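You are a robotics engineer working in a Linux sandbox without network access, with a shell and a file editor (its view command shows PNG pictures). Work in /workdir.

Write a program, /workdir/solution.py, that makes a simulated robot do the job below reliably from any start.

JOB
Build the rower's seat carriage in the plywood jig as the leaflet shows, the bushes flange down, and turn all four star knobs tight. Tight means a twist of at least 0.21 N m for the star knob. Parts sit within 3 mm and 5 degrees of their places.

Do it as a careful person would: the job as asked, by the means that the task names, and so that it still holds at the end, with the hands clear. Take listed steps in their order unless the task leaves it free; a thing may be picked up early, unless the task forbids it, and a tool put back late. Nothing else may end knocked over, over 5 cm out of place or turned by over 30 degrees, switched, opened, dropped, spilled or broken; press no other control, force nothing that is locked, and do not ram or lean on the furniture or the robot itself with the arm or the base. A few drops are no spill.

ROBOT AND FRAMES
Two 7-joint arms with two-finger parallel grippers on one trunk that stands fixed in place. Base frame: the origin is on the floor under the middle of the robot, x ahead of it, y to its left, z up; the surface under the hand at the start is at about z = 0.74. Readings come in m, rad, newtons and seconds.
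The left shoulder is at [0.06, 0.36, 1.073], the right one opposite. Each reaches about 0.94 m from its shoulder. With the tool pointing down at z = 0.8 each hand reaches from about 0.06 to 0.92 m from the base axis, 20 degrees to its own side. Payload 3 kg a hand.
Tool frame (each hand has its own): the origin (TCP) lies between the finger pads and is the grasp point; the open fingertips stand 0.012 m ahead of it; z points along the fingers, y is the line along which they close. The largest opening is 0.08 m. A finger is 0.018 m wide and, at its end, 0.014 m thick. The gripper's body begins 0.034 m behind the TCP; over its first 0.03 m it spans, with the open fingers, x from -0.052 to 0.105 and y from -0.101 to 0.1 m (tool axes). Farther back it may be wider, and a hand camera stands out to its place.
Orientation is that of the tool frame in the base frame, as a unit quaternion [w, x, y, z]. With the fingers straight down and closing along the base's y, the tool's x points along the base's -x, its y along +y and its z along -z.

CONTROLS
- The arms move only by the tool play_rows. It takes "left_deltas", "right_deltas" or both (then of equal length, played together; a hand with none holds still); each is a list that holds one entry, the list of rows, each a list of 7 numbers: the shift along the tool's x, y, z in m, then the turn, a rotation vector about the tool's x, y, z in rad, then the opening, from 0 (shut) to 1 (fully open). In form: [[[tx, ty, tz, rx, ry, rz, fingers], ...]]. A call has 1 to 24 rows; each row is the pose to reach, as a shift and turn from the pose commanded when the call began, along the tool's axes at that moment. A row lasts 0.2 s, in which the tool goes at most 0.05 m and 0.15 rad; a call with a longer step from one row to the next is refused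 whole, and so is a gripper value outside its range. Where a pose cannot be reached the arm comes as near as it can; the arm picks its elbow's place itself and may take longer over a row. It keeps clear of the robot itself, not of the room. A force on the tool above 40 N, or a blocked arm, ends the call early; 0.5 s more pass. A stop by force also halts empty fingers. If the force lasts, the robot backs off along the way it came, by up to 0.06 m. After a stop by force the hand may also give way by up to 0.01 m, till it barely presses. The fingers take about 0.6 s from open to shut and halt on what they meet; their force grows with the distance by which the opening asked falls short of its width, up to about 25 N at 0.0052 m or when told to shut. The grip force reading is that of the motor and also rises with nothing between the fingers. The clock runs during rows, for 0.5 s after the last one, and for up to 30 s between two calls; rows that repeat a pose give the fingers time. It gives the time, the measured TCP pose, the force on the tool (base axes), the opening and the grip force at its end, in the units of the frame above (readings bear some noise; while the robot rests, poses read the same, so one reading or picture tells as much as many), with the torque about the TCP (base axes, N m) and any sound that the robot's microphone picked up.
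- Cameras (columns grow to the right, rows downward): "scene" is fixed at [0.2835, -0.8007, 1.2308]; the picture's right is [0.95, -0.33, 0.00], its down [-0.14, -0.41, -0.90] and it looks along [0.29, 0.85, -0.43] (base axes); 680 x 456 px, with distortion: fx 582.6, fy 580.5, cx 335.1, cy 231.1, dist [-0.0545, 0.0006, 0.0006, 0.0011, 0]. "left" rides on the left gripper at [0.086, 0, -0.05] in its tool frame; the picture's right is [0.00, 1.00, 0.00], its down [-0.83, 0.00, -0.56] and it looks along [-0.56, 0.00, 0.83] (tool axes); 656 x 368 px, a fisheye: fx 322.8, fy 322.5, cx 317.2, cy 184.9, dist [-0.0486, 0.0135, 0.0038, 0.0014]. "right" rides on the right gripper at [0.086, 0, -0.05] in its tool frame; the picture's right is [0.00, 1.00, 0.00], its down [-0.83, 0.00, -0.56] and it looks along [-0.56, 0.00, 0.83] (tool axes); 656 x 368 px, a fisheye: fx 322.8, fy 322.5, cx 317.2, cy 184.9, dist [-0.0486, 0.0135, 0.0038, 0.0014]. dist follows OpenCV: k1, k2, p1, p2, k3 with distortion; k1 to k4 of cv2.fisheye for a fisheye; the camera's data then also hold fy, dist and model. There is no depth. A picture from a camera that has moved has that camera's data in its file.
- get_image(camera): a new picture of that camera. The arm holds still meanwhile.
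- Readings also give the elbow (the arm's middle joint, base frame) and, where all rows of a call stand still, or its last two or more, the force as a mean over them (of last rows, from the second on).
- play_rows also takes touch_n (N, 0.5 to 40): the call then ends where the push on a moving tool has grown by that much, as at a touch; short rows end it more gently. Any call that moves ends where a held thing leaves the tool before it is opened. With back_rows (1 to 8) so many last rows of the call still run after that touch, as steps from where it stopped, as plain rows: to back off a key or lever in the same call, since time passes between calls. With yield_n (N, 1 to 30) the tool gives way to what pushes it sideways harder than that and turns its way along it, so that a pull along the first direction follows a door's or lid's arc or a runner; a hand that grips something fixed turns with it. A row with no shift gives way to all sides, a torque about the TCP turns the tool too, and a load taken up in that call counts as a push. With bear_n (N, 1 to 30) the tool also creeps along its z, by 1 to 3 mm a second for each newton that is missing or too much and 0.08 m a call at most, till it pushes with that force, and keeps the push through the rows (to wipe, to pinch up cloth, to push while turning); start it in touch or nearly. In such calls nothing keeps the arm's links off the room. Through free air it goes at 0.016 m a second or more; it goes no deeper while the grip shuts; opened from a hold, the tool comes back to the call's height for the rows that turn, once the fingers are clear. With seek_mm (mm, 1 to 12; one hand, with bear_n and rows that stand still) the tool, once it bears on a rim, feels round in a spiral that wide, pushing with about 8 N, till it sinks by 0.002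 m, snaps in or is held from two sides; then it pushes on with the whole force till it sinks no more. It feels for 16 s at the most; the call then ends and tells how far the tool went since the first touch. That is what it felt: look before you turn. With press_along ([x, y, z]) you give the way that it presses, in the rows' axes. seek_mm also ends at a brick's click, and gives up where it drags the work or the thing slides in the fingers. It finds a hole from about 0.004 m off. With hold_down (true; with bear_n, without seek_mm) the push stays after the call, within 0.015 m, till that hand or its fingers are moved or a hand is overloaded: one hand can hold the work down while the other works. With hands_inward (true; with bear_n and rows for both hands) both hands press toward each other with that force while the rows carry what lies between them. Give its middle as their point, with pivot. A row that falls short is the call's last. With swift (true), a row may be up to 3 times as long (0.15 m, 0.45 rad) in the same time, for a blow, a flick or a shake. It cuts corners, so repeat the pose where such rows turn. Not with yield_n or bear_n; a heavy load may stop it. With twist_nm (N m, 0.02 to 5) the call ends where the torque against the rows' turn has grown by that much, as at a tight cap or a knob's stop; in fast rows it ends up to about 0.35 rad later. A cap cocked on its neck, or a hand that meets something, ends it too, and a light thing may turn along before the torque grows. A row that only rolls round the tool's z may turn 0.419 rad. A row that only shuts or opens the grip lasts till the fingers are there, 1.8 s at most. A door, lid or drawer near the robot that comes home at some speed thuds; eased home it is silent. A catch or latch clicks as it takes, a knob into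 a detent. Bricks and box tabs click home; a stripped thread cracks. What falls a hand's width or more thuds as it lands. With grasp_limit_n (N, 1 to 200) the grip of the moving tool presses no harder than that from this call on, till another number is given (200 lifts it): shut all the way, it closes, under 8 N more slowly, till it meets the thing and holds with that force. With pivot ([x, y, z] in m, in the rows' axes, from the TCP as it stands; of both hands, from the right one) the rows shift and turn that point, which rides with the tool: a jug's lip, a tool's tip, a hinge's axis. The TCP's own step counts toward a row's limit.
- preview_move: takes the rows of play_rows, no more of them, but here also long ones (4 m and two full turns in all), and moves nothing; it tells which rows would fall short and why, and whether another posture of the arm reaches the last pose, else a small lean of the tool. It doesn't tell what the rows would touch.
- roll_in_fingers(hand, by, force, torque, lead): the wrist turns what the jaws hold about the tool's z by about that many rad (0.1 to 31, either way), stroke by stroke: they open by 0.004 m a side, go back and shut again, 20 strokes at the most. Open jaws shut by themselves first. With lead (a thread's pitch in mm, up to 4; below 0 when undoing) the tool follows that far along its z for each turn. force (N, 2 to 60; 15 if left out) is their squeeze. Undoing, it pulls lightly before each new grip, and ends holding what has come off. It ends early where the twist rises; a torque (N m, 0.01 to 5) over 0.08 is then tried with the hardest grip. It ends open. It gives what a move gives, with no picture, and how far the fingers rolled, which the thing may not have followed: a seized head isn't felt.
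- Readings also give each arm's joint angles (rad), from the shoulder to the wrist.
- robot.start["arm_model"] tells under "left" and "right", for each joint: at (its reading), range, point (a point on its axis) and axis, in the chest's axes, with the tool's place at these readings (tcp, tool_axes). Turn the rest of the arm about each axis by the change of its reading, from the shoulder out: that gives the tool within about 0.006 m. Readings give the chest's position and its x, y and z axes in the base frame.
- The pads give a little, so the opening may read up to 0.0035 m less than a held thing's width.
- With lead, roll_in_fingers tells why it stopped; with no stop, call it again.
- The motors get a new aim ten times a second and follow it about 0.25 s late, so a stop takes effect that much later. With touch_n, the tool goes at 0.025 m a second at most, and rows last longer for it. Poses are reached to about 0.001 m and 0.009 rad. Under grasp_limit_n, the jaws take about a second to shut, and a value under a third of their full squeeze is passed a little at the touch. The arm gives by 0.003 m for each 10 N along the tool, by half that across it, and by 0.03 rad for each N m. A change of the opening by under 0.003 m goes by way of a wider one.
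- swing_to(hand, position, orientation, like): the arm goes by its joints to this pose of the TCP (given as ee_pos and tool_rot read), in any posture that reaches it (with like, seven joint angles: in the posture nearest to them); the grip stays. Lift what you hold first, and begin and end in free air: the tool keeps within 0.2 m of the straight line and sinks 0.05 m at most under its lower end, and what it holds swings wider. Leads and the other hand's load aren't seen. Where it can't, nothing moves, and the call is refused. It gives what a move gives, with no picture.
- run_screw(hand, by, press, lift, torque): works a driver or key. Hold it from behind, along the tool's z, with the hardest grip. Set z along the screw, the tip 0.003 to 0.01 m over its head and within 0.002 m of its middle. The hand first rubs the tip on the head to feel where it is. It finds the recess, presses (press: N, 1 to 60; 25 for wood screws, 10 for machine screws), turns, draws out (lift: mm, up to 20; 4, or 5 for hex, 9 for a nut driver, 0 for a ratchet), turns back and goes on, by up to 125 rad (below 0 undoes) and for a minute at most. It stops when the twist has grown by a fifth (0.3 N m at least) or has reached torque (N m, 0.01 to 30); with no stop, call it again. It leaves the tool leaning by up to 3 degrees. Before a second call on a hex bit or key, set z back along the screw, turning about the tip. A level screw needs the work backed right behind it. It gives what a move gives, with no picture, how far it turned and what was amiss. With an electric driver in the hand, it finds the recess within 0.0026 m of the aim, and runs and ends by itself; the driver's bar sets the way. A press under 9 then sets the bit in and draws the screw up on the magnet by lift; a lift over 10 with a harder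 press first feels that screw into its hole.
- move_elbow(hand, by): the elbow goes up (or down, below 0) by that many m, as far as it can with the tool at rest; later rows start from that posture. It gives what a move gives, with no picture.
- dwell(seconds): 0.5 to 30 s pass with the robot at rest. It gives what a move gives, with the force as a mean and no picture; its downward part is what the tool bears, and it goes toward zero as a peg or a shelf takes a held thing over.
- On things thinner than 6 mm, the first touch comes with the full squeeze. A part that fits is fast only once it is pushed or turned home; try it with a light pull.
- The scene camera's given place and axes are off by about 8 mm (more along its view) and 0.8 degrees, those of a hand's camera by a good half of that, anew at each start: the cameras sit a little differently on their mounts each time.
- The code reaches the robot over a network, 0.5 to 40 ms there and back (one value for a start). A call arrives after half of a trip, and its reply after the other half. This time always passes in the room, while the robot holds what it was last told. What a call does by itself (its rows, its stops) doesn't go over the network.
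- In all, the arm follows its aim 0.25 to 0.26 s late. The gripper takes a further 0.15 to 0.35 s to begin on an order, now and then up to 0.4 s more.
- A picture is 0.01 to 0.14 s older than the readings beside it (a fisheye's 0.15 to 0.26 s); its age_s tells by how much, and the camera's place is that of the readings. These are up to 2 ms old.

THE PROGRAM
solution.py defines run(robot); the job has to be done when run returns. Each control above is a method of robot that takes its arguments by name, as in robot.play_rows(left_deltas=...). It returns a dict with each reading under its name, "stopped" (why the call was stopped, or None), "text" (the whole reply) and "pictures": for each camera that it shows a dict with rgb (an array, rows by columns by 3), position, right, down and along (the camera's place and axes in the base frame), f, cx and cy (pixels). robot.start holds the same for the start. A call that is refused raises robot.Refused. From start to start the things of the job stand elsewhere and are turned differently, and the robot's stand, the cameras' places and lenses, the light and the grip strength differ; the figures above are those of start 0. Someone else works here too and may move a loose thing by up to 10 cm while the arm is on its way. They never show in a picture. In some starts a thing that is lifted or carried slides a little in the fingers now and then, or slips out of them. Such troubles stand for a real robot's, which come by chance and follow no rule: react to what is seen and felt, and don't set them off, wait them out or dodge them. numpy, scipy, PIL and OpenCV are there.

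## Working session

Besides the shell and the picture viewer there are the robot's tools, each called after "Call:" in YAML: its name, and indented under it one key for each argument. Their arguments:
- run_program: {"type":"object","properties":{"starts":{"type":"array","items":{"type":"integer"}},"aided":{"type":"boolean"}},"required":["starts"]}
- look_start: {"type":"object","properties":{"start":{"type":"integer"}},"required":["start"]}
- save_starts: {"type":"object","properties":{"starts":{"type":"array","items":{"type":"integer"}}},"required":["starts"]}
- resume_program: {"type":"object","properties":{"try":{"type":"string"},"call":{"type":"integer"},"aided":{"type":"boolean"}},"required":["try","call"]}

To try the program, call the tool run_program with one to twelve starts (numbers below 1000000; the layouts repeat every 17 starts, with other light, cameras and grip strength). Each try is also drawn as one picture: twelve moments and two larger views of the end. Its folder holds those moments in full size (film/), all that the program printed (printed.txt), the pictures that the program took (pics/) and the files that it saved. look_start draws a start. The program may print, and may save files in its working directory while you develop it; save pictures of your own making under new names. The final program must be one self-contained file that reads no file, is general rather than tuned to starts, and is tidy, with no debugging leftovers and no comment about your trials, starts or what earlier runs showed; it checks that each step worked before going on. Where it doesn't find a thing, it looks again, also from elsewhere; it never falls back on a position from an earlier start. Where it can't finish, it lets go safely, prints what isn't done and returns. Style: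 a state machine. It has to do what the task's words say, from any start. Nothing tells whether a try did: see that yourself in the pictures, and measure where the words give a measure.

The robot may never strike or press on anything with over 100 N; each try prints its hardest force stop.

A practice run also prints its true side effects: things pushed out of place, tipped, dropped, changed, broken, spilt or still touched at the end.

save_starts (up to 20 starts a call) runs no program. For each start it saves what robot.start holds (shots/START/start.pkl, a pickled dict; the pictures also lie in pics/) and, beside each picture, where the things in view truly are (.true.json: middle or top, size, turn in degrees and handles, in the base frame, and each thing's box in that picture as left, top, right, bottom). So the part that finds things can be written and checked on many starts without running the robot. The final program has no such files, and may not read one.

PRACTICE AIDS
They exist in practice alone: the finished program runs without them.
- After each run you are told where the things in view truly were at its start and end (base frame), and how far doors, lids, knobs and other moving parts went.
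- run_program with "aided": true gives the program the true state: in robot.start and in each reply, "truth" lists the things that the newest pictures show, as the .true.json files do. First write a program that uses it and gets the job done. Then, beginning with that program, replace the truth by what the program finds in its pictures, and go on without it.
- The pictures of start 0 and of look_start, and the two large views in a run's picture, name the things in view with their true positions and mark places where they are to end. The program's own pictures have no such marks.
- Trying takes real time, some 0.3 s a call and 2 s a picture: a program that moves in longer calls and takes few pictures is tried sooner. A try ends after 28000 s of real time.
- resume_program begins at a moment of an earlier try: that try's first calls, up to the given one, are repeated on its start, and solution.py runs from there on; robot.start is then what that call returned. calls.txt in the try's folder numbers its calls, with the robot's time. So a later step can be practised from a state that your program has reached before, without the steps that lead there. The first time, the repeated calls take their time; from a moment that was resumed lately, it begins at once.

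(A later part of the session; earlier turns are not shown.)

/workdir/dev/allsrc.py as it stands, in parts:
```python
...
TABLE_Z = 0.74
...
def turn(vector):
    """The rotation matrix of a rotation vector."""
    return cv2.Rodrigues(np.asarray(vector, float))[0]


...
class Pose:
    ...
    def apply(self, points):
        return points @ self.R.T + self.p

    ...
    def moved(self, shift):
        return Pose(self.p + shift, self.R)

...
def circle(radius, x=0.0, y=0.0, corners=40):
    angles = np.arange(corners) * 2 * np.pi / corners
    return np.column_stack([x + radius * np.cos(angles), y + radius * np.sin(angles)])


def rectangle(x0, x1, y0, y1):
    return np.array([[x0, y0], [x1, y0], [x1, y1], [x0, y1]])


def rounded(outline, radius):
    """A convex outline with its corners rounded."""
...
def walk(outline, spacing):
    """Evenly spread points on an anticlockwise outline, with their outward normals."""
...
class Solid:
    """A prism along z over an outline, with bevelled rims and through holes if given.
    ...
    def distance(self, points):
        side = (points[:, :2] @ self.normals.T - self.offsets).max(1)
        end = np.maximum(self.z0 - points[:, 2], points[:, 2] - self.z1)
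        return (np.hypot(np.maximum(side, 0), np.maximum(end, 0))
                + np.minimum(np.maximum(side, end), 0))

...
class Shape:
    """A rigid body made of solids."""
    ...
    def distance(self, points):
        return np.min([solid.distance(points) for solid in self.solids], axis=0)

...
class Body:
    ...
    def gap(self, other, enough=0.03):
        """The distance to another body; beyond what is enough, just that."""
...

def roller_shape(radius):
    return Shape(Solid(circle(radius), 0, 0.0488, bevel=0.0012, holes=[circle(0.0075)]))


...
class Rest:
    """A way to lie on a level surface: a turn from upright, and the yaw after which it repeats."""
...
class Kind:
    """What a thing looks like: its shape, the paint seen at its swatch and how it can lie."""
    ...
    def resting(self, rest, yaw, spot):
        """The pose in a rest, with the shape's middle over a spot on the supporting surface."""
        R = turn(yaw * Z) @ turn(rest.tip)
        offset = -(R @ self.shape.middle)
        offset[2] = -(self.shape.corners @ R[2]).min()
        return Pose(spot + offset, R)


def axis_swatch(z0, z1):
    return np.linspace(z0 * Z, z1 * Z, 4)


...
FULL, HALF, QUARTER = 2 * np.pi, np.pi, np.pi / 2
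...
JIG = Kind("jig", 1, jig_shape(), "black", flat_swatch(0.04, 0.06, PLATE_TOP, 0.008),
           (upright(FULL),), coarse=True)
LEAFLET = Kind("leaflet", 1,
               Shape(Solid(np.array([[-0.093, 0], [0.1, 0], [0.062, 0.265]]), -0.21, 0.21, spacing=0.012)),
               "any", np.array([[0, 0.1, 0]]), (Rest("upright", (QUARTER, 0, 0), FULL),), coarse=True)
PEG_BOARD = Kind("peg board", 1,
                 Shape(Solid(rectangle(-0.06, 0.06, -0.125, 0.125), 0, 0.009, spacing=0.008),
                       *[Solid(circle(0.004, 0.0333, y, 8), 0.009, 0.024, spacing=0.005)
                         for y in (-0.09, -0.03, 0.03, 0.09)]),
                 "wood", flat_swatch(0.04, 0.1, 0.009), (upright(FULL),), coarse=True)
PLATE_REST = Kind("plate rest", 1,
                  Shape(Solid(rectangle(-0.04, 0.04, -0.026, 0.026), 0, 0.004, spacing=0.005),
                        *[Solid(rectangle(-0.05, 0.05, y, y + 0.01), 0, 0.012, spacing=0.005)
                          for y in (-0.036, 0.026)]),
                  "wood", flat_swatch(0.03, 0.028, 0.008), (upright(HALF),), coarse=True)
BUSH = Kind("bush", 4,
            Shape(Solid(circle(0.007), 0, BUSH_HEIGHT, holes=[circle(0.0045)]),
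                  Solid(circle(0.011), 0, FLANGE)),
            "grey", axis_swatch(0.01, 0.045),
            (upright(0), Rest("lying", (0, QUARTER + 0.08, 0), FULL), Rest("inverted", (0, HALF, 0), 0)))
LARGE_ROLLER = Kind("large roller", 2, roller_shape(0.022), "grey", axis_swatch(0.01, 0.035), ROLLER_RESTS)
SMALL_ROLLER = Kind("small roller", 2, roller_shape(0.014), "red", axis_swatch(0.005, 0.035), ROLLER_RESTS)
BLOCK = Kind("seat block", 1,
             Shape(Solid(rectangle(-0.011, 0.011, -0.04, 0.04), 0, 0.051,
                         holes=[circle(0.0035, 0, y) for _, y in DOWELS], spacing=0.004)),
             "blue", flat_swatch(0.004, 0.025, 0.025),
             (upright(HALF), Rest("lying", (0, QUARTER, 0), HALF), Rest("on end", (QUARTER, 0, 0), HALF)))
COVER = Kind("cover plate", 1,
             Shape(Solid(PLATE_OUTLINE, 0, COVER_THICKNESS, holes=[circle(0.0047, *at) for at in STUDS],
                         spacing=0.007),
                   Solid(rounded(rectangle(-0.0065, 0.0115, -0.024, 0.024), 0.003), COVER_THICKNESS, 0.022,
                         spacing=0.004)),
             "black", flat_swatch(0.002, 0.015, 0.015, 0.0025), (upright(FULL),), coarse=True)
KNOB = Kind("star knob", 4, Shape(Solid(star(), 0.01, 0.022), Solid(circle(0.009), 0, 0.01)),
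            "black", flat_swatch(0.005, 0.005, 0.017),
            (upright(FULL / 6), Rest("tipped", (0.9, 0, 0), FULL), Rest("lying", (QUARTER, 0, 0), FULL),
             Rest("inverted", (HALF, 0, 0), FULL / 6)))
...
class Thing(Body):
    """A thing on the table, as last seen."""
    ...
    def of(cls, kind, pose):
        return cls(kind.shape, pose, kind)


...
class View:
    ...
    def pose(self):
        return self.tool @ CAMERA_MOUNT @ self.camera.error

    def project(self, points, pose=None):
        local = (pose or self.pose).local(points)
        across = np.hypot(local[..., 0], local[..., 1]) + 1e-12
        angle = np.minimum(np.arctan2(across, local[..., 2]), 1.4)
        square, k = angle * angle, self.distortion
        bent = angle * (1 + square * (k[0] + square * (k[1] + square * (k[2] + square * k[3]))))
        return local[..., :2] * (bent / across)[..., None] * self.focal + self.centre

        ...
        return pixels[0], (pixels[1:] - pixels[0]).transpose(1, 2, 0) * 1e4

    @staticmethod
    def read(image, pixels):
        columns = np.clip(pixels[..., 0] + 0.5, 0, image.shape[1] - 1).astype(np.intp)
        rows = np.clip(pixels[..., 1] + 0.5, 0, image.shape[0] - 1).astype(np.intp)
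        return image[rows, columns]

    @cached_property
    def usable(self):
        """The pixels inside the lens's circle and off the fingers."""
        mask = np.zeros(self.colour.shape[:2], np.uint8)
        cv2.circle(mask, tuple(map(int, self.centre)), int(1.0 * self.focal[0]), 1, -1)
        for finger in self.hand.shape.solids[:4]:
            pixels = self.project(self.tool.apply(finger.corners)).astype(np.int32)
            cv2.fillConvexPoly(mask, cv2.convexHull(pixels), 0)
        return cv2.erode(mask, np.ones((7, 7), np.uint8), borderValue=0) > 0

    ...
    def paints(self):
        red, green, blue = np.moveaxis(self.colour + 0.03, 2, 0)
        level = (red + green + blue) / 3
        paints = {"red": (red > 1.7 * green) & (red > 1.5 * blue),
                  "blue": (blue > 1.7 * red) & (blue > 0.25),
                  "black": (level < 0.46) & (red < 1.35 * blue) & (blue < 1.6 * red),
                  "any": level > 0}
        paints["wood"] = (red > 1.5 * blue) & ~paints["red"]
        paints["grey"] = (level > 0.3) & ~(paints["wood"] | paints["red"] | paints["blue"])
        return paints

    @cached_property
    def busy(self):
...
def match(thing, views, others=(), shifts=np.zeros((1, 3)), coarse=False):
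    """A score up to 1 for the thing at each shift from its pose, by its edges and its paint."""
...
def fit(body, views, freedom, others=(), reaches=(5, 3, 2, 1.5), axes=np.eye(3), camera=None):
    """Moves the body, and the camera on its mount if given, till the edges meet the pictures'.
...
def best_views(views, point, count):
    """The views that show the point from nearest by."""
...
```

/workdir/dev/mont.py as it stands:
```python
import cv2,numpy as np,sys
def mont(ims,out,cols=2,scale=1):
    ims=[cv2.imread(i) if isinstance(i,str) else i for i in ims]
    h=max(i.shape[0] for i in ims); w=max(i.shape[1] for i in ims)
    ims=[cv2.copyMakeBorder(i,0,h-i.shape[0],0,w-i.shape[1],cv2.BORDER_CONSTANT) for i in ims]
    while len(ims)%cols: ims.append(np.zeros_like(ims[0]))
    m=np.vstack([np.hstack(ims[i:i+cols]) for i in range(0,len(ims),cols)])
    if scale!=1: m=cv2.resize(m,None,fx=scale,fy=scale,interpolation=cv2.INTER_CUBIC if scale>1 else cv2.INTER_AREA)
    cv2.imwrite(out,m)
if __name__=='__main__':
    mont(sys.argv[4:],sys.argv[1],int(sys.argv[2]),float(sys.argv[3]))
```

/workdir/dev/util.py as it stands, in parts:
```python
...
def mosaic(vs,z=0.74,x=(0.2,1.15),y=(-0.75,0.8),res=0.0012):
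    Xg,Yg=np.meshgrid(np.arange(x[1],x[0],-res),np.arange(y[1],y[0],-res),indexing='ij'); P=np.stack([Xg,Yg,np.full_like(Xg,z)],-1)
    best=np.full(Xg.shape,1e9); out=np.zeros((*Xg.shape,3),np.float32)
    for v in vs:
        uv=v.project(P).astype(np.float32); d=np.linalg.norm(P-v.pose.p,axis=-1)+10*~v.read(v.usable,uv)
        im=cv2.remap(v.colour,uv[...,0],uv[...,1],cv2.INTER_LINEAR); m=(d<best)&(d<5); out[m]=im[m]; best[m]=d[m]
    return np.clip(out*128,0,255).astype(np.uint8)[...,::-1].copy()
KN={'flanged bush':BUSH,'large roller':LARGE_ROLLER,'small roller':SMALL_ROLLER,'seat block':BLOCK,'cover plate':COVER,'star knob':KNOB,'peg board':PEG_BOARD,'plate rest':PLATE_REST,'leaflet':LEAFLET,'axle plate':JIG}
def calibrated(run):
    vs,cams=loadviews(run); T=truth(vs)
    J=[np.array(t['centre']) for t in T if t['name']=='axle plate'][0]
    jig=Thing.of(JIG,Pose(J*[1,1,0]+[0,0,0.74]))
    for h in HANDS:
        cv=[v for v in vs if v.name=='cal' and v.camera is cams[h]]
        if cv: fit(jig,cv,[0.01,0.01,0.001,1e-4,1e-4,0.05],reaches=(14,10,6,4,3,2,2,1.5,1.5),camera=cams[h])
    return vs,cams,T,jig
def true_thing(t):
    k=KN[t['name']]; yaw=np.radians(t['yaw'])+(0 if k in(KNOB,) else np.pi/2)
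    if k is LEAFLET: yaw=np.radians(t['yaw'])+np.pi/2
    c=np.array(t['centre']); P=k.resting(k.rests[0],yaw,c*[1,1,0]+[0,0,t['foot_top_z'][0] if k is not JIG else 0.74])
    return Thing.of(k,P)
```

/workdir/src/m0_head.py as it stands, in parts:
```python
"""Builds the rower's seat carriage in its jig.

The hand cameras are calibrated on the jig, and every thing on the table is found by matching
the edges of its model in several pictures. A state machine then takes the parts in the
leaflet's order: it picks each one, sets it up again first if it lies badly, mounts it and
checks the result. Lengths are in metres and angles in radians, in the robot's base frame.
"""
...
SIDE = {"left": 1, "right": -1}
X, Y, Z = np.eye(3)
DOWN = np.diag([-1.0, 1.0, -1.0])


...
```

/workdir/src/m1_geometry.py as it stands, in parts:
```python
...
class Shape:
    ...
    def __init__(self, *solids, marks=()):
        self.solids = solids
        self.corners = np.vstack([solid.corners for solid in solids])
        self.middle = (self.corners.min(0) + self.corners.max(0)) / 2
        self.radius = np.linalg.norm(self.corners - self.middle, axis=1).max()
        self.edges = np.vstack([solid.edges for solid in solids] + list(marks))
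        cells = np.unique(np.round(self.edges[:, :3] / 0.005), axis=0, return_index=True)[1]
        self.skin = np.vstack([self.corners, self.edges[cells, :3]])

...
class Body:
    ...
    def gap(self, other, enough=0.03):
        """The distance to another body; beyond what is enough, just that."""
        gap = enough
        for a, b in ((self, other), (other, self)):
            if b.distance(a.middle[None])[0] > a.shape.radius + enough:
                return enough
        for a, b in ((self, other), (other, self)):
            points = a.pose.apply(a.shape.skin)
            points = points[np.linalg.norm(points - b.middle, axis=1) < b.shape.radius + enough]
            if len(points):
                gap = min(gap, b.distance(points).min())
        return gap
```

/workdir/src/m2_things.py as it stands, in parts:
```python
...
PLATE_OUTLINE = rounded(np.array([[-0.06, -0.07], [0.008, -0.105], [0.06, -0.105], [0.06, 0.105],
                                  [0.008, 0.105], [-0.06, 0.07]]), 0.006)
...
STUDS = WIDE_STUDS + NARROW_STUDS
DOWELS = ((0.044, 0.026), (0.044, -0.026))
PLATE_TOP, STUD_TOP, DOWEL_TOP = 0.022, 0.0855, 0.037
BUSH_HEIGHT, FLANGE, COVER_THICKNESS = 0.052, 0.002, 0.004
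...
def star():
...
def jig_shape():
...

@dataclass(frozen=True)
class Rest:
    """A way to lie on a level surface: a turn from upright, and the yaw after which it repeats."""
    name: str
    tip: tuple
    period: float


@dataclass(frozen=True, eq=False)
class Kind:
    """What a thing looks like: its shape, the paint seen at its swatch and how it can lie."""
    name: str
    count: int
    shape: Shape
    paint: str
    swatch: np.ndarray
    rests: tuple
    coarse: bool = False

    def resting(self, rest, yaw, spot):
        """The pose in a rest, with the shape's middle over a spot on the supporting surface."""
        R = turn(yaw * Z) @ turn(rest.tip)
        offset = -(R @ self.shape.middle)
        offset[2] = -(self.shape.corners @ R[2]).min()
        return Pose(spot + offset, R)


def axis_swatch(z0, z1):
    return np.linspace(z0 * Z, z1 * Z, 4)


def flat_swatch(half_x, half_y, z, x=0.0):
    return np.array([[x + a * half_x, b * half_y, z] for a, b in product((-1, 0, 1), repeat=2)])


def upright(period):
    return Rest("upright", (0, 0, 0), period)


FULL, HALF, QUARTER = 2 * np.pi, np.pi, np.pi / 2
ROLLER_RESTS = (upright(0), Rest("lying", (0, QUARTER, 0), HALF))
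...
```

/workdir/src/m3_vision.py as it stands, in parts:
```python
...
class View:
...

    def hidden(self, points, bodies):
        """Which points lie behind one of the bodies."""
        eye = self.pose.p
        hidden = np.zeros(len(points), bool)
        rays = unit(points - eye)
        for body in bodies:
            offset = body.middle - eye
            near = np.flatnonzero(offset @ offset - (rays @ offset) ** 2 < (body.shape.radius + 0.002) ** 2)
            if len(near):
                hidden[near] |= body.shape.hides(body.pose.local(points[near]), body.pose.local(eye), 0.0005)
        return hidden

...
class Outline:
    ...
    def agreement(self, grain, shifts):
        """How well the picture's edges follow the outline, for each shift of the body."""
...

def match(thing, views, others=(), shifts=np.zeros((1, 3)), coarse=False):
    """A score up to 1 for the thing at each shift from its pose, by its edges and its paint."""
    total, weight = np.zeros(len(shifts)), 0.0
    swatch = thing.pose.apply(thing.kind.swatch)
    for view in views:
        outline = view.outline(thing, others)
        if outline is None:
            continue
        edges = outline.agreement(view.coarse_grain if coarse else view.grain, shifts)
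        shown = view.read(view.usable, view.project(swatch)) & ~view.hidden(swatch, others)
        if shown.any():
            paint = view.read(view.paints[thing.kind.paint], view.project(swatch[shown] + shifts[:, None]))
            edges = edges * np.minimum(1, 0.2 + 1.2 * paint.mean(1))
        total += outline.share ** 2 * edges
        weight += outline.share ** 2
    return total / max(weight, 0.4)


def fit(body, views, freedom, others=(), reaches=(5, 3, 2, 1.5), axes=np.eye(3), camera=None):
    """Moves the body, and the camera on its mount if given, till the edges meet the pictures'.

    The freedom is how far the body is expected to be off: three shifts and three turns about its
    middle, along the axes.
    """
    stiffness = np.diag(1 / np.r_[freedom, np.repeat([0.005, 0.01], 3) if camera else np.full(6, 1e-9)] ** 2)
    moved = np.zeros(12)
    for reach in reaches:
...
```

View /workdir/pics/a.png

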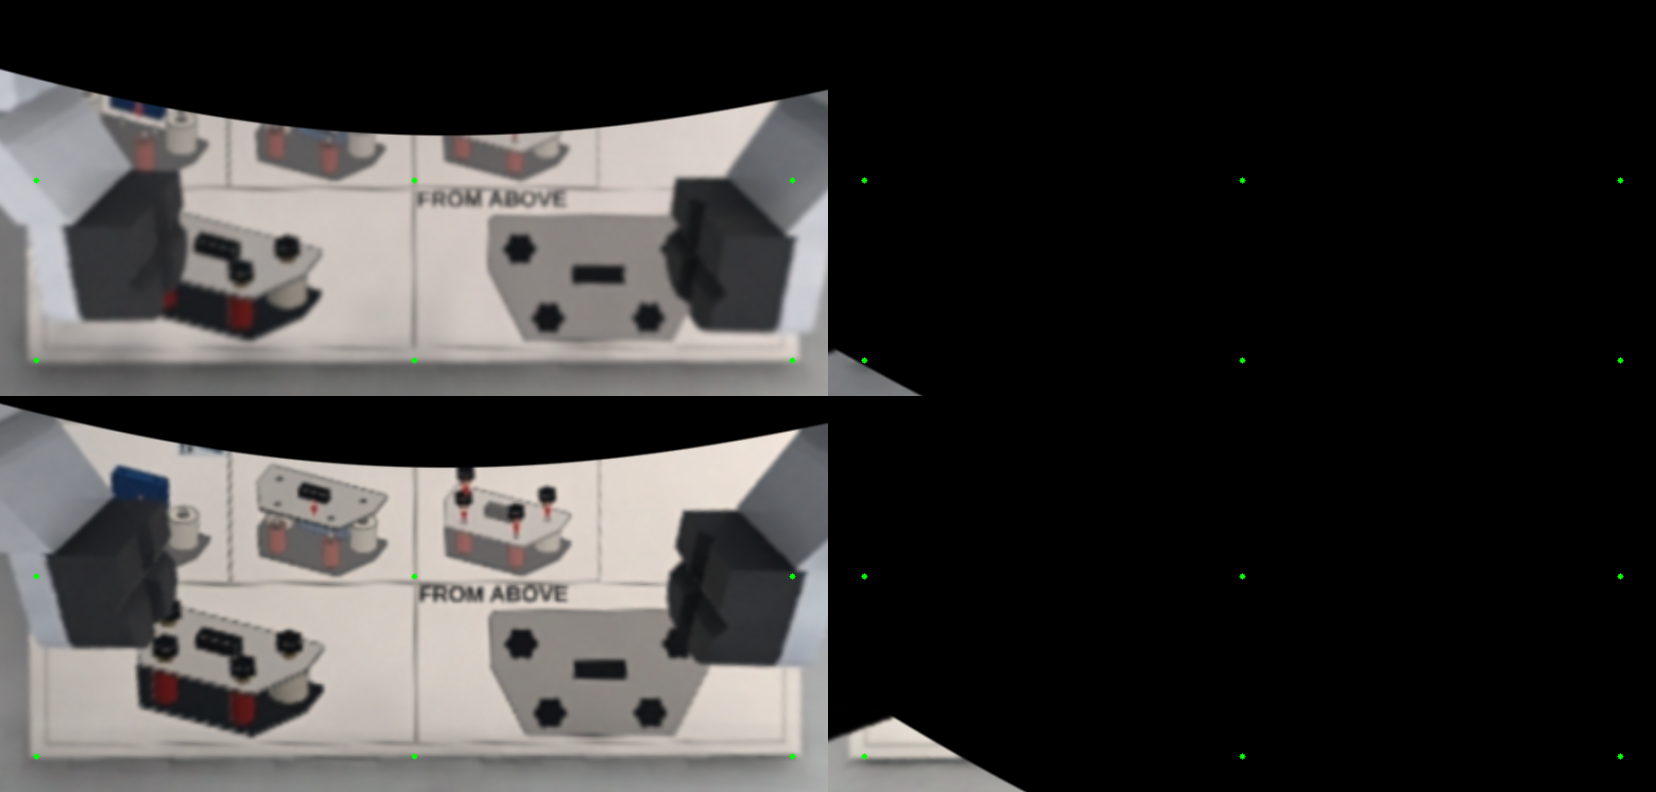

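```bash
cd /workdir; python3 - <<'E'
s=open('src/m2_things.py').read()
s=s.replace('''def roller_shape(radius):''','''LEAFLET_FACE = Pose(np.array([-0.089, 0, 0]), np.array([[0, 0.505, -0.863], [0, 0.863, 0.505], [1, 0, 0]]))


def leaflet_shape():
    """The leaflet on its stand, with two of the outlines that are printed on it."""
    marks = []
    for outline in (rectangle(0, 0.205, 0.007, 0.096),
                    np.array([[0.062, 0.012], [0.145, 0.012], [0.164, 0.05], [0.164, 0.081],
                              [0.042, 0.081], [0.042, 0.05]])):
        points, out = walk(outline, 0.006)
        marks.append(np.hstack([LEAFLET_FACE.apply(points), np.cross(Z, out) @ LEAFLET_FACE.R.T,
                                np.tile(np.r_[LEAFLET_FACE.R[:, 2], LEAFLET_FACE.R[:, 2], 1], (len(out), 1))]))
    return Shape(Solid(np.array([[-0.089, 0], [0.104, 0], [0.066, 0.265]]), -0.214, 0.214, spacing=0.012),
                 marks=marks)


def roller_shape(radius):''')
a=s.index('LEAFLET = Kind'); b=s.index('PEG_BOARD = Kind')
s=s[:a]+'''LEAFLET = Kind("leaflet", 1, leaflet_shape(), "red", LEAFLET_FACE.apply(np.array([[-0.095, 0.026, 0.001]])),
               (Rest("upright", (QUARTER, 0, 0), FULL),), coarse=True)
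'''+s[b:]
s=s.replace('''        """The pose in a rest, with the shape's middle over a spot on the supporting surface."""
        R = turn(yaw * Z) @ turn(rest.tip)
        offset = -(R @ self.shape.middle)''','''        """The pose in a rest, with the swatch over a spot on the supporting surface."""
        R = turn(yaw * Z) @ turn(rest.tip)
        offset = -(R @ self.swatch.mean(0))''')
s=s.replace('''"grey", axis_swatch(0.01, 0.045)''','''"pale", axis_swatch(0.01, 0.045)''').replace('''roller_shape(0.022), "grey"''','''roller_shape(0.022), "pale"''')
open('src/m2_things.py','w').write(s)
s=open('src/m3_vision.py').read()
a=s.index('        paints = {"red"'); b=s.index('    @cached_property\n    def busy')
s=s[:a]+'''        paints = {"red": (red > 1.7 * green) & (red > 1.5 * blue),
                  "blue": (blue > 1.7 * red) & (blue > 0.25),
                  "black": (level < 0.46) & (red < 1.35 * blue) & (blue < 1.6 * red)}
        paints["wood"] = (red > 1.5 * blue) & ~paints["red"]
        paints["pale"] = (level > 0.3) & ~(paints["red"] | paints["blue"])
        paints["table"] = paints["pale"] & ~(paints["wood"] | paints["black"] | self.busy)
        return paints

'''+s[b:]
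open('src/m3_vision.py','w').write(s)
s=open('dev/util.py').read()
s=s.replace("    return Thing.of(k,P)","    th=Thing.of(k,P); th.pose=P.moved((c-th.middle)*[1,1,0]); return th")
open('dev/util.py','w').write(s)
E
git init -q 2>/dev/null; mv src/m4_arm.py src/m5_arm.py
cat > src/m4_scene.py <<'E'
# ---------------------------------------------------------------------------------------------
# What stands where

TILE = 0.03
TILE_SHIFTS = np.array([[a, b, 0] for a, b in product(np.arange(-7, 8) * 0.002, repeat=2)])


def tiles(centre, half_x, half_y):
    xs, ys = (np.arange(-half, half + TILE / 2, TILE) for half in (half_x, half_y))
    return np.array([[centre[0] + x, centre[1] + y, TABLE_Z] for x, y in product(xs, ys)])


class Scene:
    """All that has been seen on the table, and the search for what is still missing."""

    def __init__(self):
        self.things = []

    def of_kind(self, kind):
        return [thing for thing in self.things if thing.kind is kind]

    def others(self, thing):
        return [other for other in self.things if other is not thing]

    def support(self, spots):
        """The spots, raised to the top of the board or plate on which they lie."""
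        spots = spots.copy()
        for thing in self.things:
            if thing.kind in (JIG, PEG_BOARD, PLATE_REST, COVER) \
                    and np.linalg.norm(thing.middle - spots[0]) < 0.25:
                for solid in thing.shape.solids[:2 if thing.kind is JIG else 1]:
                    local = thing.pose.local(spots)
                    local[:, 2] = solid.z1
                    over = solid.distance(local) < 0.001
                    spots[over, 2] = np.maximum(spots[over, 2], thing.pose.apply(local[over])[:, 2])
        return spots

    def guesses(self, kind, rests, area):
        """The best pose for the kind on each tile that shows its paint near an edge."""
        step = (0.008 if kind.coarse else 0.004) / kind.shape.radius
        for tile, views in area:
            spots = self.support(tile + TILE_SHIFTS)
            others = [thing for thing in self.things if np.linalg.norm(thing.middle - tile) < 0.3]
            best = None
            for rest in rests:
                marks = spots + kind.resting(rest, 0, np.zeros(3)).apply(kind.swatch.mean(0))
                votes = np.zeros(len(spots))
                for view in views:
                    pixels = view.project(marks)
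                    votes += view.read(view.paints[kind.paint], pixels) & (kind.coarse | view.read(view.busy, pixels))
                likely = votes >= max(1, len(views) / 2)
                for other in others:
                    if likely.any():
                        likely[likely] = other.distance(marks[likely]) > 0.002
                if not likely.any():
                    continue
                shifts = spots[likely] - tile
                for yaw in np.linspace(0, rest.period, int(rest.period / step) + 1, endpoint=False):
                    guess = Thing.of(kind, kind.resting(rest, yaw, tile))
                    scores = match(guess, views, others, shifts, kind.coarse)
                    if best is None or scores.max() > best.score:
                        best = Thing(kind.shape, guess.pose.moved(shifts[scores.argmax()]), kind, scores.max())
            if best:
                yield best

    def measure(self, thing, views, reaches=(5, 3, 2, 1.5), play=1.0):
        """Fits the thing to the views that show it best, and scores it."""
        others = self.others(thing)
        views = best_views(views, thing.pose.apply(thing.kind.swatch.mean(0)), 6)
        tilt = 0.1 if thing.kind in (COVER, KNOB) or thing.pose.R[2, 2] < 0.99 else 0.02
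        freedom = [0.004, 0.004, 0.001 + 0.03 * tilt, tilt, tilt, 0.1]
        if thing.kind in (JIG, LEAFLET, PEG_BOARD, PLATE_REST):
            freedom = [0.004, 0.004, 1e-5, 1e-5, 1e-5, 0.05]
        fit(thing, views, play * np.array(freedom), others, reaches)
        thing.score = match(thing, views, others)[0]

    def search(self, kind, rests, area, views):
        """Adds what the views show of a kind in an area, as far as some are missing."""
        guesses = sorted(self.guesses(kind, rests, area), key=lambda guess: -guess.score)[:4 + 3 * kind.count]
        for guess in guesses:
            self.measure(guess, views, (12, 8, 5, 3, 2, 1.5) if kind.coarse else (4, 3, 2, 1.5))
        for guess in sorted(guesses, key=lambda guess: -guess.score):
            free = all(guess.gap(thing) > -0.003 for thing in self.things)
            if DEBUG and free: print('   ', kind.name, guess.middle, round(guess.pose.R[2,2],2), round(guess.score, 2))
            if free and guess.score > 0.25 and len(self.of_kind(kind)) < kind.count:
                self.things.append(guess)

    def find(self, views, spots, kinds):
        """Searches the tiles for all missing things of some kinds, the upright ones first."""
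        area = [(tile, best_views(views, tile + 0.02 * Z, 4)) for tile in spots]
        for rests in (slice(0, 1), slice(1, None)):
            for kind in kinds:
                if kind.rests[rests] and len(self.of_kind(kind)) < kind.count:
                    t=time.time()
                    self.search(kind, kind.rests[rests], area, views)
                    if DEBUG: print(kind.name, rests, round(time.time()-t,1))
import time
DEBUG=True
E
cd dev; cat > t3.py <<'E'
from util import *
import allsrc
for run in sys.argv[1:]:
    vs,cams,T,jig=calibrated(run); sc=Scene(); sc.things=[jig]; t=time.time()
    sc.find([v for v in vs if v.name!='find'],tiles(jig.pose.p+[0.015,0,0],0.39,0.6),[LEAFLET,PEG_BOARD,COVER,PLATE_REST,BLOCK,SMALL_ROLLER,LARGE_ROLLER,KNOB,BUSH])
    print(run,'time',time.time()-t)
    for t in T:
        c=np.array(t['centre']); f=sorted(sc.of_kind(KN[t['name']]),key=lambda x:np.linalg.norm(x.middle-c))
        print(t['name'],t['tilt'],((f[0].middle-c)*1000).round(1) if f else None,round(np.degrees(np.arccos(f[0].pose.R[2,2])),1) if f else '',round(f[0].score,2) if f else '')
E
python3 t3.py 008_start5 2>&1 | awk '/^    /{if(n++<7)print;next}{n=0;print}'
```

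```text
    leaflet [0.9261 0.1011 0.8725] -0.0 0.84
    leaflet [0.9258 0.1423 0.8725] 0.0 0.11
leaflet slice(0, 1, None) 29.9
    peg board [0.6697 0.3952 0.752 ] 1.0 0.74
    peg board [0.6697 0.3952 0.752 ] 1.0 0.74
    peg board [0.6697 0.3952 0.752 ] 1.0 0.74
    peg board [0.6697 0.4554 0.752 ] 1.0 0.4
    peg board [0.6698 0.4156 0.752 ] 1.0 0.35
    peg board [ 0.9688 -0.5138  0.752 ] 1.0 0.24
    peg board [ 1.0027 -0.5006  0.752 ] 1.0 0.19
peg board slice(0, 1, None) 146.1
    cover plate [ 0.6736 -0.2777  0.7595] 0.99 0.87
    cover plate [ 0.6736 -0.2778  0.7595] 0.99 0.87
    cover plate [ 0.6717 -0.2754  0.757 ] 1.0 0.65
    cover plate [0.6367 0.084  0.7745] 1.0 0.11
cover plate slice(0, 1, None) 82.6
    plate rest [ 0.9252 -0.4973  0.746 ] 1.0 0.44
    plate rest [ 0.9284 -0.4969  0.746 ] 1.0 0.43
    plate rest [0.6456 0.4699 0.755 ] 1.0 0.26
    plate rest [0.6457 0.4484 0.755 ] 1.0 0.24
plate rest slice(0, 1, None) 27.7
    seat block [0.5331 0.3504 0.7658] 1.0 0.84
    seat block [0.5238 0.3563 0.7657] 1.0 0.39
    seat block [0.5478 0.3413 0.7658] 1.0 0.35
    seat block [0.5188 0.3593 0.7658] 1.0 0.33
    seat block [0.5728 0.3602 0.7658] 1.0 0.08
seat block slice(0, 1, None) 3.9
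    small roller [ 0.4201 -0.0854  0.7639] 1.0 0.93
    small roller [0.737  0.0199 0.7643] 1.0 0.93
    small roller [ 0.7553 -0.0052  0.7651] 1.0 0.05
small roller slice(0, 1, None) 1.0
    large roller [ 0.4958 -0.0839  0.7644] 1.0 0.81
    large roller [0.4152 0.1037 0.7647] 1.0 0.79
    large roller [ 0.2484 -0.4641  0.764 ] 1.0 0.2
large roller slice(0, 1, None) 7.1
    star knob [0.6458 0.3303 0.7594] 1.0 0.77
    star knob [0.7868 0.3746 0.7505] 1.0 0.75
    star knob [0.7868 0.3746 0.7505] 1.0 0.75
    star knob [0.5299 0.4406 0.7505] 1.0 0.72
    star knob [0.659  0.2535 0.7505] 1.0 0.34
    star knob [0.6687 0.2452 0.7516] 1.0 0.22
    star knob [ 0.2716 -0.511   0.7517] 1.0 0.16
star knob slice(0, 1, None) 6.2
    bush [0.7443 0.1466 0.7658] 1.0 0.76
    bush [0.7443 0.1466 0.7658] 1.0 0.76
    bush [0.6981 0.5673 0.7663] 1.0 0.68
    bush [0.6981 0.5674 0.7662] 1.0 0.68
    bush [0.6981 0.5673 0.7663] 1.0 0.68
    bush [0.6981 0.5674 0.7663] 1.0 0.68
    bush [0.7838 0.214  0.766 ] 1.0 0.57
bush slice(0, 1, None) 6.8
008_start5 time 313.217764377594
flanged bush 0 [-38.7 -67.4  -0.2] 0.2 0.76
large roller 0 [-0.2  0.1  0.4] 2.0 0.81
flanged bush 94 [ 33.3 -88.4  17.8] 0.2 0.76
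large roller 0 [ 0.2 -0.3  0.7] 0.9 0.79
flanged bush 0 [0.1 0.3 0.3] 0.2 0.68
small roller 0 [ 0.  -0.1  0.3] 0.8 0.93
flanged bush 0 [ 0.3  0.6 -0.2] 0.2 0.76
small roller 0 [ 0.1 -0.4 -0.1] 0.3 0.93
seat block 0 [ 0.1  0.4 -0.2] 0.4 0.84
cover plate 6 [ 0.6  0.3 -0.5] 5.9 0.87
star knob 44 [-15.2  76.3   5.4] 0.7 0.77
star knob 0 [-0.2 -0.4 -0.5] 0.9 0.75
star knob 0 [-0.1 -0.4 -0.5] 0.1 0.72
star knob 0 [-0.2  0.3 -0.6] 0.7 0.77
axle plate 0 [ 0.6  0.5 -6.2] 0.0 0.0
peg board 0 [-0.3  0.2 -0. ] 0.0 0.74
plate rest 0 [ 300.2 -278.3   -0. ] 0.0 0.44
leaflet 0 [ 5.1 -0.9 -0.5] 90.0 0.84
```

```bash
cd /workdir; python3 - <<'E'
s=open('src/m2_things.py').read()
a=s.index('@dataclass(frozen=True)\nclass Rest')
s=s[:a]+'''@dataclass(frozen=True)
class Rest:
    """A way to lie on a level surface: a turn from upright, and the yaw after which it repeats."""
    tip: tuple
    period: float


@dataclass(frozen=True, eq=False)
class Kind:
    """What a thing looks like: its shape, the paints at some of its points, and how it can lie."""
    name: str
    count: int
    shape: Shape
    swatch: np.ndarray
    paints: np.ndarray
    rests: tuple

    @property
    def large(self):
        return self.shape.radius > 0.045

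    def resting(self, rest, yaw, spot):
        """The pose in a rest, with the swatch's first point over a spot on the support."""
        R = turn(yaw * Z) @ turn(rest.tip)
        offset = -(R @ self.swatch[0])
        offset[2] = -(self.shape.corners @ R[2]).min()
        return Pose(spot + offset, R)


RED, BLUE, BLACK, WOOD, PALE, NEAR_EDGE, BARE = 1 << np.arange(7)


def swatch(*patches):
    """Points and paints from patches, each a paint and its points."""
    return (np.vstack([points for _, points in patches]),
            np.concatenate([np.full(len(points), paint) for paint, points in patches]))


def grid(half_x, half_y, z):
    return np.array([[a * half_x, b * half_y, z] for a, b in product((0, -1, 1), repeat=2)])


def on_axis(*heights):
    return np.outer(heights, Z)


def upright(period):
    return Rest((0, 0, 0), period)


ROLLER_RESTS = (upright(0), Rest((0, QUARTER, 0), FULL))

JIG = Kind("jig", 1, jig_shape(),
           *swatch((BLACK, grid(0.045, 0.06, PLATE_TOP)), (WOOD, grid(0.072, 0.11, 0.012)[[4, 5, 7, 8]])),
           (upright(FULL),))
LEAFLET = Kind("leaflet", 1, leaflet_shape(),
               *swatch((RED, on_leaflet((-0.095, 0.026), (-0.138, 0.038))),
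                       (BLACK, on_leaflet((0.103, 0.048), (0.059, 0.063), (0.075, 0.024))),
                       (PALE, on_leaflet((-0.02, 0.03), (0.02, 0.03)))),
               (Rest((QUARTER, 0, 0), FULL),))
PEG_BOARD = Kind("peg board", 1,
                 Shape(Solid(rectangle(-0.06, 0.06, -0.125, 0.125), 0, 0.009, spacing=0.008),
                       *[Solid(circle(0.004, 0.0333, y, 8), 0.009, 0.024, spacing=0.005)
                         for y in (-0.09, -0.03, 0.03, 0.09)]),
                 *swatch((WOOD, grid(0.052, 0.117, 0.009))), (upright(FULL),))
PLATE_REST = Kind("plate rest", 1,
                  Shape(Solid(rectangle(-0.04, 0.04, -0.026, 0.026), 0, 0.004, spacing=0.005),
                        *[Solid(rectangle(-0.05, 0.05, y, y + 0.01), 0, 0.012, spacing=0.005)
                          for y in (-0.036, 0.026)]),
                  *swatch((WOOD, grid(0.035, 0.03, 0.008))), (upright(HALF),))
BUSH = Kind("bush", 4,
            Shape(Solid(circle(0.007), 0, BUSH_HEIGHT, holes=[circle(0.0045)]), Solid(circle(0.011), 0, FLANGE)),
            *swatch((PALE | NEAR_EDGE, on_axis(0.03, 0.045)), (NEAR_EDGE, on_axis(0.002, 0.052))),
            (upright(0), Rest((0, QUARTER + 0.08, 0), FULL), Rest((0, HALF, 0), 0)))
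LARGE_ROLLER = Kind("large roller", 2, roller_shape(0.022),
                    *swatch((PALE | NEAR_EDGE, on_axis(0.04)), (PALE, on_axis(0.01, 0.02))), ROLLER_RESTS)
SMALL_ROLLER = Kind("small roller", 2, roller_shape(0.014), *swatch((RED, on_axis(0.025, 0.015, 0.005))),
                    ROLLER_RESTS)
BLOCK = Kind("seat block", 1,
             Shape(Solid(rectangle(-0.011, 0.011, -0.04, 0.04), 0, 0.051,
                         holes=[circle(0.0035, 0, y) for _, y in DOWELS], spacing=0.004)),
             *swatch((BLUE, grid(0.005, 0.034, 0.025))),
             (upright(HALF), Rest((0, QUARTER, 0), HALF), Rest((QUARTER, 0, 0), HALF)))
COVER = Kind("cover plate", 1,
             Shape(Solid(PLATE_OUTLINE, 0, COVER_THICKNESS, holes=[circle(0.0047, *at) for at in STUDS],
                         spacing=0.007),
                   Solid(rounded(rectangle(-0.0065, 0.0115, -0.024, 0.024), 0.003), COVER_THICKNESS, 0.022,
                         spacing=0.004)),
             *swatch((BLACK, grid(0.003, 0.02, 0.018) + 0.0025 * X),
                     (PALE, grid(0.04, 0.06, COVER_THICKNESS)[1:])),
             (upright(FULL),))
KNOB = Kind("star knob", 4, Shape(Solid(star(), 0.01, 0.022), Solid(circle(0.009), 0, 0.01)),
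            *swatch((BLACK, grid(0.007, 0.007, 0.019))),
            (upright(FULL / 6), Rest((0.6, 0, 0), FULL), Rest((1.1, 0, 0), FULL), Rest((QUARTER, 0, 0), FULL),
             Rest((HALF, 0, 0), FULL / 6)))
FIXTURES = (JIG, LEAFLET, PEG_BOARD, PLATE_REST)
PARTS = (COVER, BLOCK, SMALL_ROLLER, LARGE_ROLLER, KNOB, BUSH)


@dataclass(eq=False)
class Thing(Body):
    """A thing on the table, as last seen."""
    kind: Kind = None
    score: float = 0.0

    @classmethod
    def of(cls, kind, pose):
        return cls(kind.shape, pose, kind)

    @property
    def anchor(self):
        return self.pose.apply(self.kind.swatch[0])
'''
s=s.replace('''def leaflet_shape():''','''def on_leaflet(*points):
    return LEAFLET_FACE.apply(np.pad(points, ((0, 0), (0, 1)), constant_values=0.001))


def leaflet_shape():''')
open('src/m2_things.py','w').write(s)
s=open('src/m0_head.py').read()
s=s.replace('X, Y, Z = np.eye(3)\n','X, Y, Z = np.eye(3)\nFULL, HALF, QUARTER = 2 * np.pi, np.pi, np.pi / 2\n')
open('src/m0_head.py','w').write(s)
s=open('src/m3_vision.py').read()
a=s.index('    @cached_property\n    def paints'); b=s.index('    def hidden(')
s=s[:a]+'''    @cached_property
    def paints(self):
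        """Each pixel's paints, as bits."""
        red, green, blue = np.moveaxis(self.colour + 0.03, 2, 0)
        level = (red + green + blue) / 3
        is_red = (red > 1.7 * green) & (red > 1.5 * blue)
        is_blue = (blue > 1.7 * red) & (blue > 0.25)
        black = (level < 0.46) & (red < 1.35 * blue) & (blue < 1.6 * red)
        wood = (red > 1.5 * blue) & ~is_red
        pale = (level > 0.3) & ~(is_red | is_blue)
        near_edge = cv2.dilate((np.abs(self.grain) > 0.5).astype(np.uint8), np.ones((17, 17), np.uint8)) > 0
        bare = pale & ~(wood | black | near_edge)
        return (RED * is_red + BLUE * is_blue + BLACK * black + WOOD * wood + PALE * pale
                + NEAR_EDGE * near_edge + BARE * bare).astype(np.uint8)

    def painted(self, points, paints):
        """Which points are in view, and which of those show their paint."""
        pixels = self.project(points)
        shown = self.read(self.usable, pixels)
        return shown, shown & (self.read(self.paints, pixels) & paints == paints)

'''+s[b:]
a=s.index('def match('); b=s.index('def fit(')
s=s[:a]+'''def paint_share(views, points, paints):
    """The share of the sightings of a set of points (the last axis but one) that show their paint."""
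    shown, right = np.sum([view.painted(points, paints) for view in views], axis=(0, -1))
    return right / np.maximum(shown, 1)


def match(thing, views, others=(), shifts=np.zeros((1, 3)), coarse=False):
    """A score up to 1 for the thing at each shift from its pose, by its edges and its paints."""
    total, weight = np.zeros(len(shifts)), 0.0
    points = thing.pose.apply(thing.kind.swatch)
    for view in views:
        outline = view.outline(thing, others)
        if outline is None:
            continue
        score = outline.agreement(view.coarse_grain if coarse else view.grain, shifts)
        free = ~view.hidden(points, others) & view.read(view.usable, view.project(points))
        if free.any():
            share = paint_share([view], points[free] + shifts[:, None], thing.kind.paints[free])
            score = score * np.minimum(1, 0.2 + 1.2 * share)
        total += outline.share ** 2 * score
        weight += outline.share ** 2
    return total / max(weight, 0.4)


'''+s[b:]
open('src/m3_vision.py','w').write(s)
s=open('src/m4_scene.py').read()
s=s.replace('''TILE_SHIFTS = np.array([[a, b, 0] for a, b in product(np.arange(-7, 8) * 0.002, repeat=2)])
''','''SURE, LIKELY = 0.5, 0.3
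''')
a=s.index('    def guesses(')
s=s[:a]+'''    def guesses(self, kind, rests, area):
        """The best pose for the kind on each tile that shows its paints."""
        steps = np.linspace(-TILE / 2, TILE / 2, 6 if kind.large else 15, endpoint=False)
        pattern = np.array([[x, y, 0] for x, y in product(steps, repeat=2)])
        spacing = (0.008 if kind.large else 0.004) / kind.shape.radius
        for rest in rests:
            poses = [kind.resting(rest, yaw, np.zeros(3))
                     for yaw in np.linspace(0, rest.period, int(rest.period / spacing) + 1, endpoint=False)]
            swatches = np.array([pose.apply(kind.swatch) for pose in poses])
            for tile, views in area:
                spots = self.support(tile + pattern)
                spots = spots[paint_share(views, spots[:, None] + swatches[0, :1], kind.paints[:1]) >= 0.5]
                others = [thing for thing in self.things if np.linalg.norm(thing.middle - tile) < 0.3]
                for other in others:
                    if len(spots):
                        spots = spots[other.distance(spots + swatches[0, 0] + 0.003 * Z) > 0.002]
                if not len(spots):
                    continue
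                likely = paint_share(views, spots[:, None] + swatches[:, None], kind.paints) >= 0.7
                found = []
                for pose, chosen in zip(poses, likely):
                    if chosen.any():
                        scores = match(Thing.of(kind, pose.moved(tile)), views, others, spots[chosen] - tile, kind.large)
                        found.append(Thing(kind.shape, pose.moved(spots[chosen][scores.argmax()]), kind, scores.max()))
                if found:
                    yield max(found, key=lambda guess: guess.score)

    def measure(self, thing, views, reaches=(5, 3, 2, 1.5)):
        """Fits the thing to the views that show it best, and scores it."""
        others = self.others(thing)
        views = best_views(views, thing.anchor, 6)
        tilt = 0.1 if thing.kind in (COVER, KNOB) or thing.pose.R[2, 2] < 0.99 else 0.01
        freedom = [0.004, 0.004, 0.001 + 0.03 * tilt, tilt, tilt, 0.1]
        if thing.kind in FIXTURES:
            freedom = [0.004, 0.004, 1e-5, 1e-5, 1e-5, 0.05]
        fit(thing, views, freedom, others, reaches)
        thing.score = match(thing, views, others)[0]

    def search(self, kind, rests, area, views, least):
        """Adds what the views show of a kind in an area, as far as some are missing."""
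        chosen = []
        for guess in sorted(self.guesses(kind, rests, area), key=lambda guess: -guess.score):
            alike = any(np.linalg.norm(guess.middle - other.middle) < 0.008
                        and guess.pose.R[:, 2] @ other.pose.R[:, 2] > 0.95 for other in chosen)
            if not alike and len(chosen) < 4 + 2 * kind.count and guess.score > least / 3:
                chosen.append(guess)
        for guess in chosen:
            self.measure(guess, views, (12, 8, 5, 3, 2, 1.5) if kind.large else (4, 3, 2, 1.5))
        for guess in sorted(chosen, key=lambda guess: -guess.score):
            free = all(guess.gap(thing) > -0.003 for thing in self.things)
            if DEBUG and free and len(self.of_kind(kind)) == kind.count: print('   rejected', kind.name, guess.middle, round(guess.pose.R[2,2],2), round(guess.score, 2)); break
            if free and guess.score > least and len(self.of_kind(kind)) < kind.count:
                self.things.append(guess)

    def find(self, views, spots, kinds):
        """Searches the tiles for all missing things of some kinds, first for plainly upright ones."""
        area = [(tile, best_views(views, tile + 0.02 * Z, 4)) for tile in spots]
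        area = [(tile, seen) for tile, seen in area if seen]
        for rest_count, least in ((1, SURE), (None, LIKELY)):
            for kind in kinds:
                if len(self.of_kind(kind)) < kind.count:
                    t=time.time()
                    self.search(kind, kind.rests[:rest_count], area, views, least)
                    if DEBUG: print(kind.name, rest_count, round(time.time()-t,1))
import time
DEBUG=True
'''
open('src/m4_scene.py','w').write(s)
E
cd dev; sed -i 's/0.39,0.6)/0.39,0.57)/' t3.py; python3 t3.py 008_start5 2>&1
```

```text
leaflet 1 4.0
   rejected peg board [0.6698 0.3614 0.752 ] 1.0 0.31
peg board 1 3.9
   rejected cover plate [0.6345 0.1133 0.7711] 1.0 0.13
cover plate 1 40.5
plate rest 1 6.0
   rejected seat block [0.5478 0.3413 0.7658] 1.0 0.35
seat block 1 0.7
small roller 1 0.6
   rejected large roller [ 0.2478 -0.4611  0.7644] 1.0 0.2
large roller 1 5.7
star knob 1 5.1
bush 1 7.4
plate rest None 9.0
   rejected star knob [0.6648 0.103  0.7781] -0.07 0.25
star knob None 52.3
   rejected bush [0.7112 0.2354 0.7482] -0.08 0.51
bush None 163.8
008_start5 time 300.5590150356293
flanged bush 0 [ 0.8  0.  -0. ] 0.2 0.57
large roller 0 [-0.3  0.5  0.5] 0.9 0.8
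flanged bush 94 [ 72.8 -21.   18. ] 0.2 0.57
large roller 0 [ 0.2 -0.4  0.8] 0.2 0.8
flanged bush 0 [0.1 0.4 0.3] 0.1 0.68
small roller 0 [-0.   0.   0.4] 0.6 0.92
flanged bush 0 [ 0.3  0.6 -0.2] 0.2 0.75
small roller 0 [ 0.1 -0.4 -0.1] 0.2 0.93
seat block 0 [ 0.1  0.4 -0.2] 0.4 0.84
cover plate 6 [ 0.6  0.2 -0.5] 5.9 0.87
star knob 44 [-0.7 -1.4 -3.2] 55.9 0.49
star knob 0 [-0.2 -0.4 -0.5] 0.8 0.75
star knob 0 [-0.1 -0.4 -0.5] 0.2 0.72
star knob 0 [-0.2  0.3 -0.7] 0.7 0.77
axle plate 0 [ 0.6  0.5 -6.2] 0.0 0.0
peg board 0 [-0.3  0.2 -0. ] 0.0 0.74
plate rest 0 None  
leaflet 0 [ 5.   0.1 -0.5] 90.0 0.83
```

```bash
cd /workdir; python3 - <<'E'
s=open('src/m1_geometry.py').read()
s=s.replace("self.skin = np.vstack([self.corners, self.edges[cells, :3]])","cores = [solid.corners.mean(0) for solid in solids]\n        self.points = np.vstack([self.corners, self.edges[cells, :3], cores])")
s=s.replace("a.shape.skin","a.shape.points")
open('src/m1_geometry.py','w').write(s)
E
cd dev; cat > t4.py <<'E'
from util import *
import cProfile,pstats
vs,cams,T,jig=calibrated('008_start5'); sc=Scene(); sc.things=[jig]+[true_thing(t) for t in T if t['name'] in('leaflet','peg board')]
vs=[v for v in vs if v.name!='find']
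area=[(t,best_views(vs,t+0.02*Z,4)) for t in tiles(jig.pose.p+[0.015,0,0],0.39,0.57)]; area=[a for a in area if a[1]]
m=mosaic([v for v in vs if v.name=='survey'],x=(0.15,1.1),y=(-0.6,0.8),res=0.0015)
def dot(p,c,r): cv2.circle(m,(int((0.8-p[1])/0.0015),int((1.1-p[0])/0.0015)),r,c,1)
cProfile.run("G=list(sc.guesses(COVER,COVER.rests,area))",'p.out'); pstats.Stats('p.out').sort_stats('cumtime').print_stats(12)
for g in G: dot(g.anchor,(0,0,255),7)
for g in sc.guesses(BUSH,BUSH.rests[:1],area): dot(g.anchor,(0,255,0),3)
cv2.imwrite('../pics/a.png',m)
E
python3 t4.py | tail -18 | cut -c1-130
```

```text
   Ordered by: cumulative time
   List reduced from 177 to 12 due to restriction <12>

   ncalls  tottime  percall  cumtime  percall filename:lineno(function)
        1    0.000    0.000   56.430   56.430 {built-in method builtins.exec}
        1    0.000    0.000   56.430   56.430 <string>:1(<module>)
       56    0.184    0.003   56.430    1.008 /workdir/dev/allsrc.py:690(guesses)
     4289    0.589    0.000   53.062    0.012 /workdir/dev/allsrc.py:591(match)
    17156    1.152    0.000   34.670    0.002 /workdir/dev/allsrc.py:541(outline)
    50804    0.603    0.000   33.547    0.001 /workdir/dev/allsrc.py:197(hides)
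    30482    1.279    0.000   32.504    0.001 /workdir/dev/allsrc.py:529(hidden)
   397102   16.584    0.000   31.752    0.000 /workdir/dev/allsrc.py:170(hides)
  1011521    7.890    0.000    7.890    0.000 {method 'reduce' of 'numpy.ufunc' objects}
    17156    1.013    0.000    6.217    0.000 /workdir/dev/allsrc.py:200(edges_seen)
    13492    0.243    0.000    4.881    0.000 /workdir/dev/allsrc.py:585(paint_share)
```

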